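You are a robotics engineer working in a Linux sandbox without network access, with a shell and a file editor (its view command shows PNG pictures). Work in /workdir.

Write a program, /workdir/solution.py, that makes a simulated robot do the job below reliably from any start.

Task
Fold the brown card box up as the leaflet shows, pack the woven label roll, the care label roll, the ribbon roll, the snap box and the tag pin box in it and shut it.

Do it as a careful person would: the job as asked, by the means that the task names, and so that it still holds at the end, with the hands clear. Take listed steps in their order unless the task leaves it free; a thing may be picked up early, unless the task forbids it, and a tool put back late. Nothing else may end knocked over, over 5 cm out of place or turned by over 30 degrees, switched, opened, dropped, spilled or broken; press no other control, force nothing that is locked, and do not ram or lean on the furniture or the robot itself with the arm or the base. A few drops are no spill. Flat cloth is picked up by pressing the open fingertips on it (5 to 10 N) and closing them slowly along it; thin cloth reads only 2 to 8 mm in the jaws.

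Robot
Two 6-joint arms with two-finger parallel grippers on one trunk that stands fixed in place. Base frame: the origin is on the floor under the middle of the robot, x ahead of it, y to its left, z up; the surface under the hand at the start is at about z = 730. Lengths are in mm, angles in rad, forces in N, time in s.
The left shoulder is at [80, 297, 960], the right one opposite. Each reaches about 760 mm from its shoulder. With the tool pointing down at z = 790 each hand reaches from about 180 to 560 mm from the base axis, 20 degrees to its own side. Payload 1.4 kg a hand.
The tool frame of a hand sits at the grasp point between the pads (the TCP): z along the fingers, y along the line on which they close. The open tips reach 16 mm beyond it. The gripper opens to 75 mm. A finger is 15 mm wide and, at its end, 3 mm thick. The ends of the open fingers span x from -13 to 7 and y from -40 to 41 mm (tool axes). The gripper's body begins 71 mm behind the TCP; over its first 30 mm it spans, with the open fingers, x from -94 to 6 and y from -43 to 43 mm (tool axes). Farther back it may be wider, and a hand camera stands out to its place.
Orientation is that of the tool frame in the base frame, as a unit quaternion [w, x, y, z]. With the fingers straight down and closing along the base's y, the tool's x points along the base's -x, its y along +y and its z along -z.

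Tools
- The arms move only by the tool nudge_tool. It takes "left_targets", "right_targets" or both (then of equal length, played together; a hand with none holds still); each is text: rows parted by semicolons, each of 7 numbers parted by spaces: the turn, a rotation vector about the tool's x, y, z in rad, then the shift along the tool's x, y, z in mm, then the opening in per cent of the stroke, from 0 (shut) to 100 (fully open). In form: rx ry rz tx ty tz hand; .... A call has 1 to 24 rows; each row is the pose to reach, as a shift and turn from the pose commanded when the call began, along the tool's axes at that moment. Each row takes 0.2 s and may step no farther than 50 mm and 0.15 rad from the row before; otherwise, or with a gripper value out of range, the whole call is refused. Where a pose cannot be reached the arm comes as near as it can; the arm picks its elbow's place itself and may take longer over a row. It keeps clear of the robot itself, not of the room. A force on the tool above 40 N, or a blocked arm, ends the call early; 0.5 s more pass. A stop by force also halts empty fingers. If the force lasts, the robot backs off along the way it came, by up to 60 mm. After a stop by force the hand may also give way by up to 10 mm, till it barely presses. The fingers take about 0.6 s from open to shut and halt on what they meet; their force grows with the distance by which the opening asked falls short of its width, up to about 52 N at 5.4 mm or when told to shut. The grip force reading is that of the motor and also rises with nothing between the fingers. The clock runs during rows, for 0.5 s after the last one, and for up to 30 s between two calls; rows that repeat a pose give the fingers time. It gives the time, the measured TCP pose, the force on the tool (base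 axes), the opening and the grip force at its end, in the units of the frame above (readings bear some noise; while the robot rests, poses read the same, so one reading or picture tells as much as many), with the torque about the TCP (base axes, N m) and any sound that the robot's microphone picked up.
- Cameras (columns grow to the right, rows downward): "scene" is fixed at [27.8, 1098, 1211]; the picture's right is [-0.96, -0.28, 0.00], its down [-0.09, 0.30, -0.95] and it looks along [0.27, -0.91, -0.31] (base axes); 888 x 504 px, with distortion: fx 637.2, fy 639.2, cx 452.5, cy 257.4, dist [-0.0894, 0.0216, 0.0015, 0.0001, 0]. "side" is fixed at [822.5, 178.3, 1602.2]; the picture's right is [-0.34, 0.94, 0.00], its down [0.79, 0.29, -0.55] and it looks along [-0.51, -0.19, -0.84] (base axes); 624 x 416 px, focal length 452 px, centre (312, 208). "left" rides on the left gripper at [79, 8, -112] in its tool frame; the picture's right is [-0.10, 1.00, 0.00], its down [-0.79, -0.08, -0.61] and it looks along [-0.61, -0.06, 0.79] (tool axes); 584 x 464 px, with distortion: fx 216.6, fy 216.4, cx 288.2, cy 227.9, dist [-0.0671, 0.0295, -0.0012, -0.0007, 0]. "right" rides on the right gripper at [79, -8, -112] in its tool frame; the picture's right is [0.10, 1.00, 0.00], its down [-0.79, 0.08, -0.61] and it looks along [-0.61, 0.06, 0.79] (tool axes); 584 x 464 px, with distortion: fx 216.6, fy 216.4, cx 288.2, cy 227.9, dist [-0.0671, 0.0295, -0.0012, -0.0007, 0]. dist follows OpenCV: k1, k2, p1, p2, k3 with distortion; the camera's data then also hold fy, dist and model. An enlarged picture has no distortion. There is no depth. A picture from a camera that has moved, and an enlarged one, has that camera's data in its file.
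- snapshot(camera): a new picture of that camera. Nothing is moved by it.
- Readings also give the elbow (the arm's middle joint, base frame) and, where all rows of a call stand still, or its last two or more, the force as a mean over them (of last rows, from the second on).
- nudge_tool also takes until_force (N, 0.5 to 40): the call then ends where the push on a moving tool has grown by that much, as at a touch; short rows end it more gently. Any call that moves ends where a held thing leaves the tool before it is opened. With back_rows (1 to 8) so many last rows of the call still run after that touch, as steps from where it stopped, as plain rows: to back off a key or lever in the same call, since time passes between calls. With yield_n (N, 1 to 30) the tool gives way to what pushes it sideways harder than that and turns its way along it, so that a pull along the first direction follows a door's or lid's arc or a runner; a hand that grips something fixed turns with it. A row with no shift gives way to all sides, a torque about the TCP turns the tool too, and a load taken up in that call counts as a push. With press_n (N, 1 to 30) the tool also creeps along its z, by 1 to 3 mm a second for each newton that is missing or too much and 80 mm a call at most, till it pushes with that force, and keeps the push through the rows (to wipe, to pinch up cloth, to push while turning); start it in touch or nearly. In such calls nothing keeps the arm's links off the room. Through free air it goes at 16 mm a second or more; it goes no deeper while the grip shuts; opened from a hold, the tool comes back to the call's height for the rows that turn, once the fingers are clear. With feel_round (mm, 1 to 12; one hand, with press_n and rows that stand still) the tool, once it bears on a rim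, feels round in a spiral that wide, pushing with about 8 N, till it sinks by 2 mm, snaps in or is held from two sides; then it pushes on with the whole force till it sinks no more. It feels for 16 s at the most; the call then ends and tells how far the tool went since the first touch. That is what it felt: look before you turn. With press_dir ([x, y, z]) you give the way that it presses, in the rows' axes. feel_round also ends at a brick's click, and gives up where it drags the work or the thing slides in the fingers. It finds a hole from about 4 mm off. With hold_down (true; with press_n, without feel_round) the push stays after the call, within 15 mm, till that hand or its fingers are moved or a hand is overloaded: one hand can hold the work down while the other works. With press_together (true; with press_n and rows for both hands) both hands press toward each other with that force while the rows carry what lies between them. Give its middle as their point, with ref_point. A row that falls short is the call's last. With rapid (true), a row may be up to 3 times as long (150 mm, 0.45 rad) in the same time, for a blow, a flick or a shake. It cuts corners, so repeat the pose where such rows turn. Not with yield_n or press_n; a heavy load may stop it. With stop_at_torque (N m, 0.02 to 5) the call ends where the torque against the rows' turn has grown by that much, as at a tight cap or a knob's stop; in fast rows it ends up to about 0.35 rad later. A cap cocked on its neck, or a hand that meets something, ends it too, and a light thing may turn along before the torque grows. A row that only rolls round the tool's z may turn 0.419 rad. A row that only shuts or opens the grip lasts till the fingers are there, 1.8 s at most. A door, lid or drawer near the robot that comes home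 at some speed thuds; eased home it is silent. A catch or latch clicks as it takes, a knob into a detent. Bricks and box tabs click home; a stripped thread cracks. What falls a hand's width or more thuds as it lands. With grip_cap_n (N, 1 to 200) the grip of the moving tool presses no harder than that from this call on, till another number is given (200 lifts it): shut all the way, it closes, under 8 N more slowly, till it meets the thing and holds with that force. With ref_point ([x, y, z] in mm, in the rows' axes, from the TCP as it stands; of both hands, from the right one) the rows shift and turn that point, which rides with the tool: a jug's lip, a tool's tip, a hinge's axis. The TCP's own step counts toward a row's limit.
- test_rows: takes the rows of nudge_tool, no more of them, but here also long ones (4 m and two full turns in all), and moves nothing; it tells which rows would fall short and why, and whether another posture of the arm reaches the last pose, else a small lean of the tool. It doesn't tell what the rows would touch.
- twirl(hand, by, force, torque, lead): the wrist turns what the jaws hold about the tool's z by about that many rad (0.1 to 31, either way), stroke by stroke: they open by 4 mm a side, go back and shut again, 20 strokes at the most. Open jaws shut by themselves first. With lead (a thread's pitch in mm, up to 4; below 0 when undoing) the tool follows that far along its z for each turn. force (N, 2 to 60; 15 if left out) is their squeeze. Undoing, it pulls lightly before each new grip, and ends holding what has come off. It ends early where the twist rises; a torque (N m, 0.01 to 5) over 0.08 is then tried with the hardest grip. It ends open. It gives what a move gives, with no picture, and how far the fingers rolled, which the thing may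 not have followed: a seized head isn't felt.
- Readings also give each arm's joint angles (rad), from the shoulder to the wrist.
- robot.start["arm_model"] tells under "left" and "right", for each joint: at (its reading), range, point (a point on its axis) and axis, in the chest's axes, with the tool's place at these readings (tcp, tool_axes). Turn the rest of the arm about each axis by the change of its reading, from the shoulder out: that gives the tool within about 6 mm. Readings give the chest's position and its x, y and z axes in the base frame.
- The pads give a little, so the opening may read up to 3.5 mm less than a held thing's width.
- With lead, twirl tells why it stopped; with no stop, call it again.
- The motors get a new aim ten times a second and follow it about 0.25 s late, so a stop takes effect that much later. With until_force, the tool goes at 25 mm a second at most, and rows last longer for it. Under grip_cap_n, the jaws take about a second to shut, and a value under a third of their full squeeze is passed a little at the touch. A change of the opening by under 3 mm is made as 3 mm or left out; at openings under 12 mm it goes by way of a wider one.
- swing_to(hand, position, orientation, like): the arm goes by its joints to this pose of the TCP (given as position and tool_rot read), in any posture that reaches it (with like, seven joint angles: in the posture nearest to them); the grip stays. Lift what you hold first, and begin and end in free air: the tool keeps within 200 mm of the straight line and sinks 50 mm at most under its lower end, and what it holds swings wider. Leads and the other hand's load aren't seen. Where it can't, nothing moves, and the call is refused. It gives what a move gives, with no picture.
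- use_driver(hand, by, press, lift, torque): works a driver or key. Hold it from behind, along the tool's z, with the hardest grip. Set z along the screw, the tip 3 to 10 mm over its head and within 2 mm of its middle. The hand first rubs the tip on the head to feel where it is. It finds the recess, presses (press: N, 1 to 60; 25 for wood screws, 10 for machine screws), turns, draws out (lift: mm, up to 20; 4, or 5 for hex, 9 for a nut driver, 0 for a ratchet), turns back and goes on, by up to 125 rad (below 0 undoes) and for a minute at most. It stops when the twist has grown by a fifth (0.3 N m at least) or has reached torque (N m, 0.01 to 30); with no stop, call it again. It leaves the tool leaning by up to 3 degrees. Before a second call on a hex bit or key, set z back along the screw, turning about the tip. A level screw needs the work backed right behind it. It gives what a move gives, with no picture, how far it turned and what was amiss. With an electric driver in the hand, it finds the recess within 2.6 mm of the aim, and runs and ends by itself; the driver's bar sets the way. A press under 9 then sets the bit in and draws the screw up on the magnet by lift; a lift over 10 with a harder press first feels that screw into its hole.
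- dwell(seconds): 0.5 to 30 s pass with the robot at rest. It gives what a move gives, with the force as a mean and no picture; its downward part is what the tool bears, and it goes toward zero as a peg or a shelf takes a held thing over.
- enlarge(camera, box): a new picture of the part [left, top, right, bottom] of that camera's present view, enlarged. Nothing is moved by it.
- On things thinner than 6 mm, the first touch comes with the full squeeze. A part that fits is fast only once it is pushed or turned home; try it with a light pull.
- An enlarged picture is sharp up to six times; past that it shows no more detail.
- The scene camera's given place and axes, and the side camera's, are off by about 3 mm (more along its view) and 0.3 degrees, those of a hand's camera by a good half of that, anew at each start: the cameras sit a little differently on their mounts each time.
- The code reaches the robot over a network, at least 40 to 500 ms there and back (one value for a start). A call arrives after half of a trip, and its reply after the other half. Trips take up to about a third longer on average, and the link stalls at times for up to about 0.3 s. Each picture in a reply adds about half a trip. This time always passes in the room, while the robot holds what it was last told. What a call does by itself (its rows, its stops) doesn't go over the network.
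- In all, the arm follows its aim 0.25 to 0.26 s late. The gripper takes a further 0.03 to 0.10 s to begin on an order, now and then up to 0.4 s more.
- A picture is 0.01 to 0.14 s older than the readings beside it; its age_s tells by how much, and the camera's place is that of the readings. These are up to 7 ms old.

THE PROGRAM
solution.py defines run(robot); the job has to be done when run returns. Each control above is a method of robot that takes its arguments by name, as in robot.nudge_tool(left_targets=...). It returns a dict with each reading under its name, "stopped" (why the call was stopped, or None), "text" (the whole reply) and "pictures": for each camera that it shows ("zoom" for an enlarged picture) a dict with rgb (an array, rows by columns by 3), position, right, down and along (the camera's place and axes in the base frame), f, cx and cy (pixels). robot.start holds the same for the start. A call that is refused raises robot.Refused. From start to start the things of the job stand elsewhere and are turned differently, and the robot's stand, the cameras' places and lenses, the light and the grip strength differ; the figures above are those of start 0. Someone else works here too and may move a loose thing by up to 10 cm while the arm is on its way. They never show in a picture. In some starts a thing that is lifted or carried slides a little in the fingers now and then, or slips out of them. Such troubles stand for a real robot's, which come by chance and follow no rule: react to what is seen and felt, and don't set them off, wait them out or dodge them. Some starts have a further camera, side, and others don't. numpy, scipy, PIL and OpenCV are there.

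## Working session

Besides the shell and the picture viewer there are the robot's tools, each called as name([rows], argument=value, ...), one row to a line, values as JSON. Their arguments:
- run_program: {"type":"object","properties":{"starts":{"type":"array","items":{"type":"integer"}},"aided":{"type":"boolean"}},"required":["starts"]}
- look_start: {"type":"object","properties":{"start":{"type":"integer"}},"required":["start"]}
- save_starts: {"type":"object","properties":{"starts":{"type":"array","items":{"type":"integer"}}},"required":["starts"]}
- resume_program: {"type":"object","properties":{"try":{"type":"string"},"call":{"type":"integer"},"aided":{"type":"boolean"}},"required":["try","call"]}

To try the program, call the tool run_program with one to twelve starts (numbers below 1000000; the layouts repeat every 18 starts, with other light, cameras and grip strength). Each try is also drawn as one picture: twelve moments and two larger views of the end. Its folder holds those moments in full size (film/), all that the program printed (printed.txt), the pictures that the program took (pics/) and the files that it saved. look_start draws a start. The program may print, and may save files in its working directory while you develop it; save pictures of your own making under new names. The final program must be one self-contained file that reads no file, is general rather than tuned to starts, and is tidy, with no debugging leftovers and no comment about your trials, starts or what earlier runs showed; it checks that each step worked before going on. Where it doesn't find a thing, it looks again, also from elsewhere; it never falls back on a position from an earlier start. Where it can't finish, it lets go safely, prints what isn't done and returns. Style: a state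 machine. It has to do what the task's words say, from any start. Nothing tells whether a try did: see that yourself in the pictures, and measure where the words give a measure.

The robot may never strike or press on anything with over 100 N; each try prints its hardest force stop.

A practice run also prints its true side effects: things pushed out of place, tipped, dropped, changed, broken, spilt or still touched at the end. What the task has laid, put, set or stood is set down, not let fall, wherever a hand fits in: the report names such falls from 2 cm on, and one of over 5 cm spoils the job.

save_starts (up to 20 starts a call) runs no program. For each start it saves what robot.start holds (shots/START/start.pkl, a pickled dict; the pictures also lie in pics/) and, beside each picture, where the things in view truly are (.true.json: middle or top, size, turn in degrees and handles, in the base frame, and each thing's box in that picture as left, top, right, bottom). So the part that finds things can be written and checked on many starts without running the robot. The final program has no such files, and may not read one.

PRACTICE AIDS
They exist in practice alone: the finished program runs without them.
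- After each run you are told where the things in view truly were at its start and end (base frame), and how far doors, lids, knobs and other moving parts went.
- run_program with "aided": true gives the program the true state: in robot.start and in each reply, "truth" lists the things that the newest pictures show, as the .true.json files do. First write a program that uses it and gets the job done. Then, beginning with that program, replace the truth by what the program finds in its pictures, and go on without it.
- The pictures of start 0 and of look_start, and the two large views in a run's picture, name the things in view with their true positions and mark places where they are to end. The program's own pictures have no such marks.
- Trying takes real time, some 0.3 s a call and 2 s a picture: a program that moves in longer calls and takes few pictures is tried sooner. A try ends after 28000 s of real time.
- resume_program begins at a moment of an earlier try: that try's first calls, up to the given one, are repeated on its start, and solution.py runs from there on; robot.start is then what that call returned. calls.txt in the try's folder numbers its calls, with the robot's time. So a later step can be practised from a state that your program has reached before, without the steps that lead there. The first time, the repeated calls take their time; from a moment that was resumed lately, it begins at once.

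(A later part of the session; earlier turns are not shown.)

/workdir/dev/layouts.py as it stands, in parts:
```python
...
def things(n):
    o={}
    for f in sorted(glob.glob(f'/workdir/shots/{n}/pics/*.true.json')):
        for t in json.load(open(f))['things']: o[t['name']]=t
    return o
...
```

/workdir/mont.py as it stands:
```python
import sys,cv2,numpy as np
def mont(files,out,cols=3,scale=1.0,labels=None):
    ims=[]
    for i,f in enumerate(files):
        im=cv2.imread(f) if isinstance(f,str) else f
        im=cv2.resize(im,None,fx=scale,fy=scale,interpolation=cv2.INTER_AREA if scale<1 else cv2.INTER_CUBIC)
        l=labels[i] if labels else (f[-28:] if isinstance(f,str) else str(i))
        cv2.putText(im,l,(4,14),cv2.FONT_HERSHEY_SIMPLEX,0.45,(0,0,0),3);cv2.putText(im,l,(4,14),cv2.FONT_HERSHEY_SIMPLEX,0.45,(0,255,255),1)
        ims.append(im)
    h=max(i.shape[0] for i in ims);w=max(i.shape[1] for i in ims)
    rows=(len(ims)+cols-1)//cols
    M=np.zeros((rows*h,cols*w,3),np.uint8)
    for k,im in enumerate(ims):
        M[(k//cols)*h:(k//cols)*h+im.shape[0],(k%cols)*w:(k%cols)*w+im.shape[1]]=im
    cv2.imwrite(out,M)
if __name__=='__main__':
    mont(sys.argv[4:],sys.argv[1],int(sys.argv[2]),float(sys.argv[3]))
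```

View /workdir/v/layouts.png

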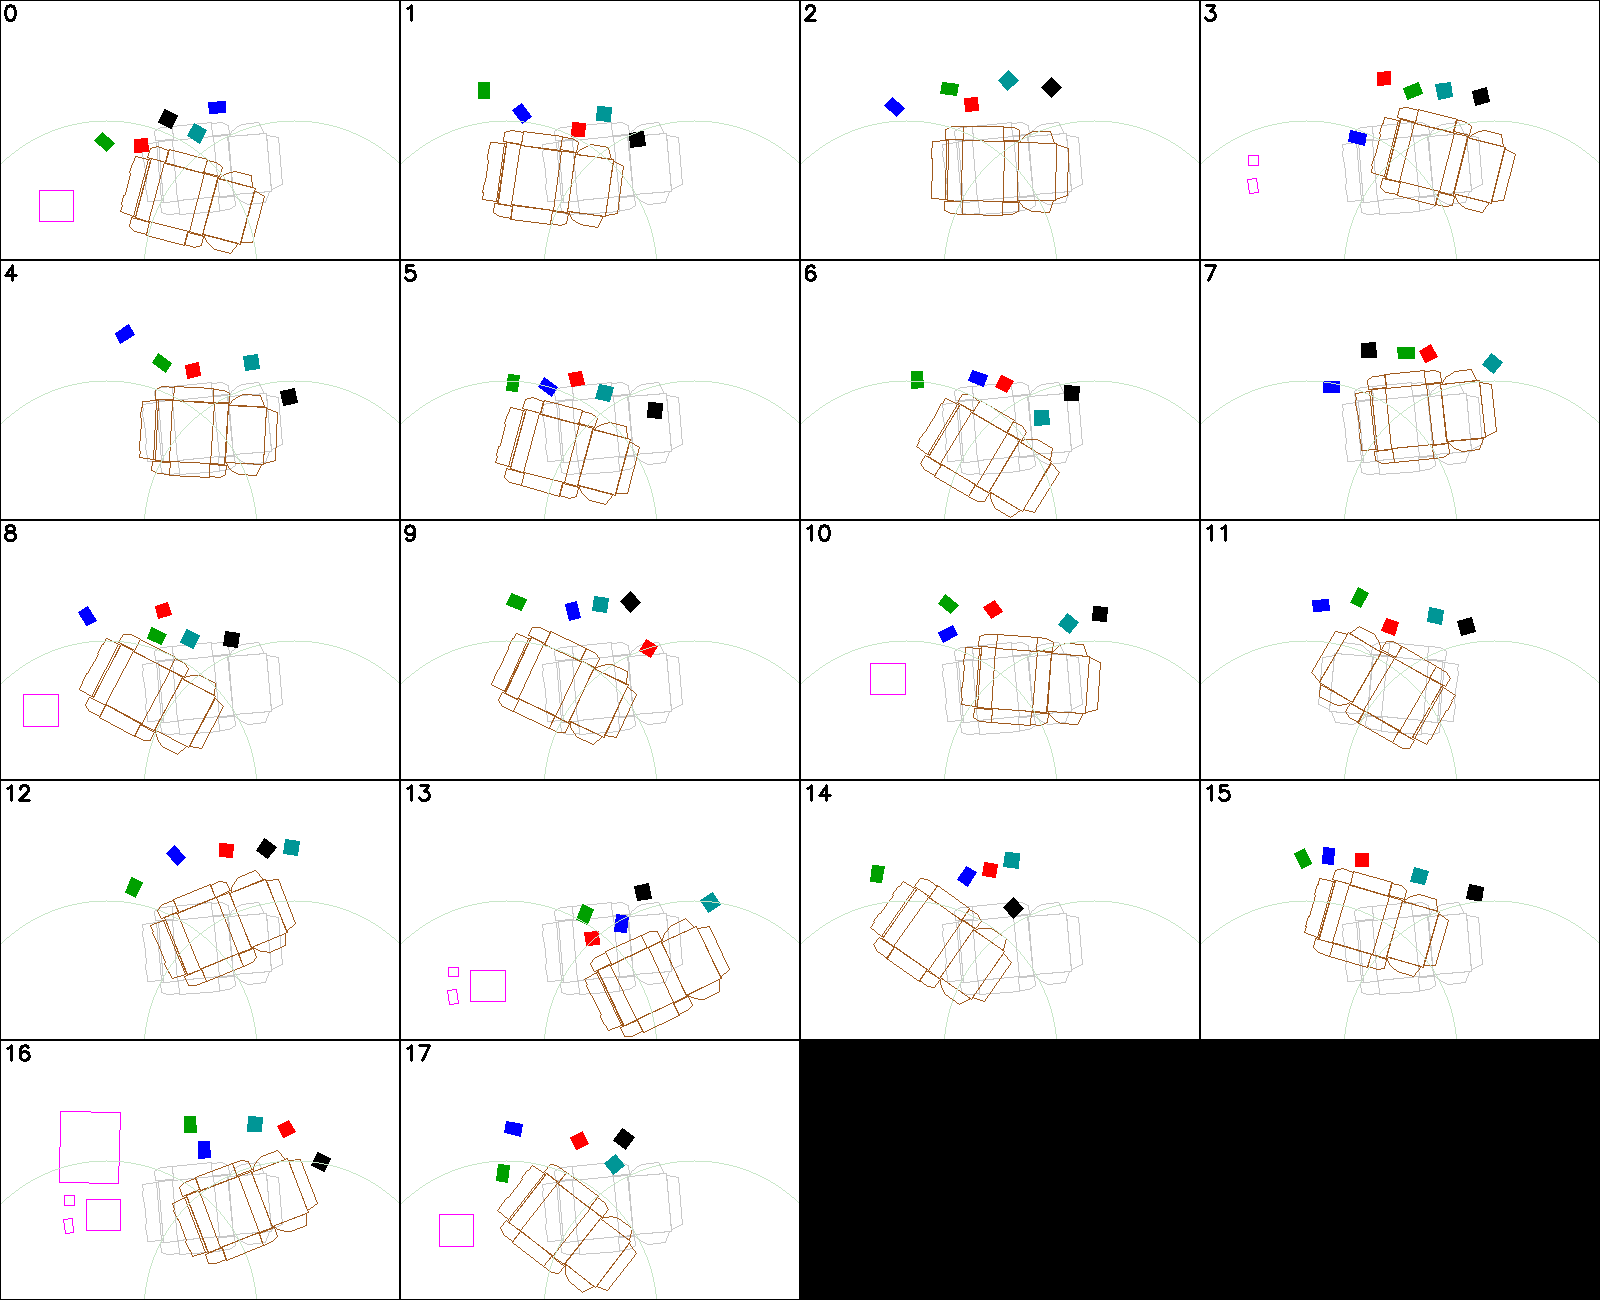

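```bash
cd /workdir; ls runs | tail -8; ls runs/060*; ls runs/060*/pics | wc -l; ls runs/060*/pics | tail -5; python3 -c "
import sys;sys.path.insert(0,'dev')
from layouts import things
for k,t in things(4).items(): print(k,{a:b for a,b in t.items() if a not in('name','box')})
" | cut -c1-260; cat dev/xp.py | head -60
```

```text
053_start4
054_start4
055_start4
056_start4
057_start4
058_start4
059_start4
060_start4
calls.txt
film
film.png
k01_lid.jpg
lid66.pkl
lifted.pkl
pics
printed.txt
shut.pkl
solution.py
50
544_zoom.png
548_zoom.json
548_zoom.png
549_zoom.json
549_zoom.png
brown card box {'centre': [379.0, 28.0, 731.0], 'size': [193.0, 133.0, 3.0], 'yaw': 177.0, 'tilt': 0, 'foot_top_z': [730.0, 733.0]}
woven label roll {'centre': [491.0, -284.0, 739.0], 'size': [46.0, 46.0, 18.0], 'yaw': 12.0, 'tilt': 0, 'foot_top_z': [730.0, 748.0]}
brown card box inside {'top': [379.0, 26.0, 733.0], 'size': [166.0, 96.0], 'yaw': 177.0}
care label roll {'centre': [602.0, -163.0, 740.0], 'size': [46.0, 46.0, 20.0], 'yaw': -83.0, 'tilt': 0, 'foot_top_z': [730.0, 750.0]}
ribbon roll {'centre': [576.0, 24.0, 738.0], 'size': [42.0, 42.0, 17.0], 'yaw': -171.0, 'tilt': 0, 'foot_top_z': [730.0, 747.0]}
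snap box {'centre': [693.0, 242.0, 740.0], 'size': [52.0, 36.0, 20.0], 'yaw': 122.0, 'tilt': 0, 'foot_top_z': [730.0, 750.0]}
tag pin box {'centre': [600.0, 123.0, 740.0], 'size': [52.0, 36.0, 20.0], 'yaw': -125.0, 'tilt': 0, 'foot_top_z': [730.0, 750.0]}
brown card box wall top {'centre': [384.0, 143.0, 731.0], 'moves': 'turns', 'axis': [1.0, -0.05, 0.0], 'pivot': [384.0, 139.0, 731.0], 'now': -0.0, 'shut_open': [90.0, 0.0]}
brown card box inner wall {'centre': [386.0, 168.0, 731.0], 'handles': [[386.0, 182.0, 731.0]], 'moves': 'turns', 'axis': [1.0, -0.05, 0.0], 'pivot': [385.0, 146.0, 731.0], 'now': 0.0, 'shut_open': [90.0, 0.0]}
brown card box front wall {'centre': [383.0, 117.0, 731.0], 'moves': 'turns', 'axis': [1.0, -0.05, 0.0], 'pivot': [382.0, 94.0, 731.0], 'now': -0.0, 'shut_open': [90.0, 0.0]}
brown card box right front ear {'centre': [264.0, 125.0, 731.0], 'handles': [[270.0, 147.0, 731.0]], 'moves': 'turns', 'axis': [1.0, -0.05, 0.0], 'pivot': [262.0, 96.0, 731.0], 'now': -0.0, 'shut_open': [90.0, 0.0]}
brown card box left front ear {'centre': [502.0, 114.0, 731.0], 'handles': [[494.0, 136.0, 731.0]], 'moves': 'turns', 'axis': [1.0, -0.05, 0.0], 'pivot': [502.0, 85.0, 731.0], 'now': -0.0, 'shut_open': [90.0, 0.0]}
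brown card box right side {'centre': [260.0, 33.0, 731.0], 'moves': 'turns', 'axis': [0.05, 1.0, 0.0], 'pivot': [283.0, 32.0, 731.0], 'now': 0.0, 'shut_open': [90.0, 0.0]}
brown card box left side {'centre': [498.0, 22.0, 731.0], 'moves': 'turns', 'axis': [-0.05, -1.0, 0.0], 'pivot': [475.0, 23.0, 731.0], 'now': 0.0, 'shut_open': [90.0, 0.0]}
brown card box back wall {'centre': [375.0, -62.0, 731.0], 'moves': 'turns', 'axis': [-1.0, 0.05, 0.0], 'pivot': [376.0, -39.0, 731.0], 'now': -0.0, 'shut_open': [90.0, 0.0]}
brown card box right back ear {'centre': [256.0, -56.0, 731.0], 'handles': [[259.0, -75.0, 731.0]], 'moves': 'turns', 'axis': [-1.0, 0.05, 0.0], 'pivot': [256.0, -30.0, 731.0], 'now': 0.0, 'shut_open': [90.0, 0.0]}
from core import *
np.set_printoptions(precision=1,suppress=True,linewidth=200)
def calib(g):
    B=g.B;initbox(g)
    for c in ('scene','left','right','side'): B.fit([B.take(g.robot.start['pictures'][c],c)])
    c=B.box()[:3,3]
    for h in HANDS:
        s=-SGN[h];o=OTHER[h]
        g.play({o:g.joints(o,tool([300,-s*330,900],[0,0,-1],[-1,0,0]),0)})
        for p,z,x in [([20,s*60,110],[0,0,-1],[-1,0,0]),([60,s*20,80],[.3,-.4*s,-1],[-1,.6*s,0]),([20,-20*s,70],[.4,0,-1],[-.5,s,0])]:
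            g.play({h:g.joints(h,tool(c+p,z,x),0)},hold=1);B.fit([g.pic(h)])
    g.play({'right':g.joints('right',tool([300,-330,900],[0,0,-1],[-1,0,0]),0)})
def bt(g,p,z,x): return g.B.box()@tool(p,z,x)
def bv(g,v): return g.B.box()[:3,:3]@np.asarray(v,float)
def btip(g,h): return app(inv(g.B.box()),tip(g.pose(h)))
def peek(g,tag='',cam='side',at=(0,0,20),w=330,hs=HANDS):
    p=g.robot.start['pictures'].get(cam) if not hasattr(g,'cams') else g.cams[cam]
    X=app(inv(camT(p))@g.B.box(),[at]);u=proj(p,X)[0];r=w/2*p['f']/X[0,2];H,W=p['rgb'].shape[:2]
    z=g.call('enlarge',camera=cam,box=[int(max(0,u[0]-r)),int(max(0,u[1]-r/1.5)),int(min(W-1,u[0]+r)),int(min(H-1,u[1]+r/1.5))])
    t=truth(z);g.k=getattr(g,'k',0)+1
    im=z['pictures']['zoom']['rgb'][...,::-1].copy();cv2.imwrite('k%02d_%s.jpg'%(g.k,tag),cv2.convertScaleAbs(im,alpha=1.15))
    print(g.k,tag,{k:v for k,v in t.items() if k=='box' or abs(v)>1.5},*[(h[0],btip(g,h).round(1).tolist(),g.r[h+'_contact_force']) for h in hs])
    return t
def begin(robot,f=None):
    g=Rig(robot,pickle.load(open(f,'rb')) if f else None)
    if not f: g.cams={c:dict(p) for c,p in robot.start['pictures'].items()}
    g.k=0
    return g
def pad(g,p,z,n,w,sx=1):
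    """pose whose finger has its inner tip edge at p (box frame), pad facing n; w opening mm; sx picks the roll"""
    z=unit(z);n=unit(np.asarray(n,float)-z*(z@np.asarray(n,float)));y=sx*n
    return g.B.box()@T_(np.stack([np.cross(y,z),y,z],1),np.asarray(p,float)+n*w/2-16*z)
def padtip(g,h,sx=1):
    return app(inv(g.B.box())@g.pose(h),[0,-sx*g.r[h+'_gripper_width']/2,16])
def hpeek(g,h,tag,box=(150,130,430,330)):
    z=g.call('enlarge',camera=h,box=list(box));g.k+=1;t=truth(z)
    cv2.imwrite('k%02d_%s.jpg'%(g.k,tag),cv2.convertScaleAbs(z['pictures']['zoom']['rgb'][...,::-1].copy(),alpha=1.15));return t
def at(T,p,f):
    """wrench about the TCP of T for force f applied at base point p"""
    return np.r_[f,np.cross((np.asarray(p)-T[:3,3])/1000,f)]
def bp(g,p): return app(g.B.box(),p)
def show(g,h,tag,pic=False,cam=None):
    if cam: t=peek(g,tag,cam=cam,hs=[h]);return t
    if pic: t=hpeek(g,h,tag,(110,110,450,360))
    else: t=truth(g.call('enlarge',camera='side',box=[150,100,620,400]))
    r=g.r;old=getattr(g,'old',{});g.old=t
    print(tag,{k:v for k,v in t.items() if k not in old or np.abs(np.subtract(v,old[k])).max()>.4},padtip(g,h,1).round(1),padtip(g,h,-1).round(1),r[h+'_contact_force'],r[h+'_gripper_width'],r[h+'_grip_force'])
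    return t
def sync(g,t):
    b=t['box'];g.B.reset(g.B.ix['box'],[b[0],b[1],np.radians(b[3])],[1,1,.01])
    for k,v in t.items():
        if k!='box': g.B.setang(k,v,1)


def foldup(g,h,h0,u,L,sx,lat=0,over=20,cycles=7,name='',F=27,cap=14,tm=18,until=200):
    u=np.r_[u,0.];v=np.cross([0,0,1.],u);h0=np.r_[h0,0.]
    def P(d,t,w,f=0,gr=None,z=1.5,sh=0):
        t=np.radians(t);p=h0-d*u+[0,0,z];T=pad(g,p,np.sin(t)*u+lat*v-[0,0,np.cos(t)],u,w,sx)
        return (T,at(T,bp(g,p+sh*w*u),[0,0,-f]),w/.75 if gr is None else gr)
    def width(d,t,e):
```

```bash
cd /workdir; python3 -c "
import sys;sys.path.insert(0,'dev')
from layouts import things
import numpy as np
I=('woven label roll','care label roll','ribbon roll','snap box','tag pin box')
for n in range(18):
    o=things(n)
    print(n,' '.join('%d,%d'%tuple(o[k]['centre'][:2]) if k in o else '-' for k in I),[(k,t.get('centre') or t.get('top'),t.get('size')) for k,t in o.items() if not k.startswith('brown') and k not in I])
" | sed 's/\.0//g'; python3 mont.py v/m.png 3 0.6 shots/{16,10,13,3,12,2}/pics/*scene.png; sed -n '/^def truth/,/^$/p' dev/core.py
```

```text
0 548,105 503,11 464,189 585,-54 476,308 [('small square tray', [270, 460, 741], [110, 100, 22])]
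1 483,-118 565,-11 514,71 567,251 640,373 []
2 649,-163 672,-25 595,93 587,339 645,163 []
3 621,-258 639,-140 678,53 488,138 638,-40 [('spare label bundle', [335, 472, 742], [28, 45, 24]), ('thread reel', [415, 470, 757], [31, 31, 55])]
4 491,-284 602,-163 576,24 693,242 600,123 []
5 448,-174 504,-13 549,77 524,168 537,280 []
6 503,-228 425,-132 533,-12 551,72 546,266 []
7 641,102 599,-294 630,-89 524,220 632,-18 []
8 548,-100 549,33 640,119 622,363 557,140 [('small square tray', [320, 510, 741], [110, 100, 22])]
9 667,-96 659,0 518,-154 638,89 667,269 []
10 628,-319 598,-217 644,24 565,168 660,167 [('small square tray', [420, 360, 741], [110, 100, 22])]
11 589,-211 623,-112 588,33 656,255 681,131 []
12 709,-210 714,-290 704,-82 688,78 585,214 []
13 571,-136 538,-352 423,27 470,-67 499,50 [('thread reel', [315, 470, 757], [31, 31, 55]), ('small square tray', [270, 360, 741], [110, 100, 22]), ('spare label bundle', [235, 472, 742], [28, 45, 24])]
14 520,-42 673,-36 642,33 622,107 629,394 []
15 568,-239 622,-61 673,123 687,231 679,311 []
16 539,-385 660,-175 645,-274 578,-12 659,33 [('thread reel', [415, 420, 757], [31, 31, 55]), ('spare label bundle', [335, 422, 742], [28, 45, 24]), ('small square tray', [370, 310, 741], [110, 100, 22]), ('folded yellow t-shirt', [585, 354, 740], [189, 229, 21])]
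17 613,-75 530,-44 609,67 645,278 503,312 [('small square tray', [320, 460, 741], [110, 100, 22])]
def truth(r):
    o={}
    for t in r.get('truth') or []:
        n=t['name']
        if n[15:] in TRUE: o[TRUE[n[15:]]]=t['now']
        elif n=='brown card box': o['box']=t['centre']+[t['yaw'],t['tilt']]
    return o
def initbox(g):
    T=boxT(g.robot.start['truth']);g.B.reset(g.B.ix['box'],[T[0,3],T[1,3],np.arctan2(T[1,0],T[0,0])],[3,3,.02])
```

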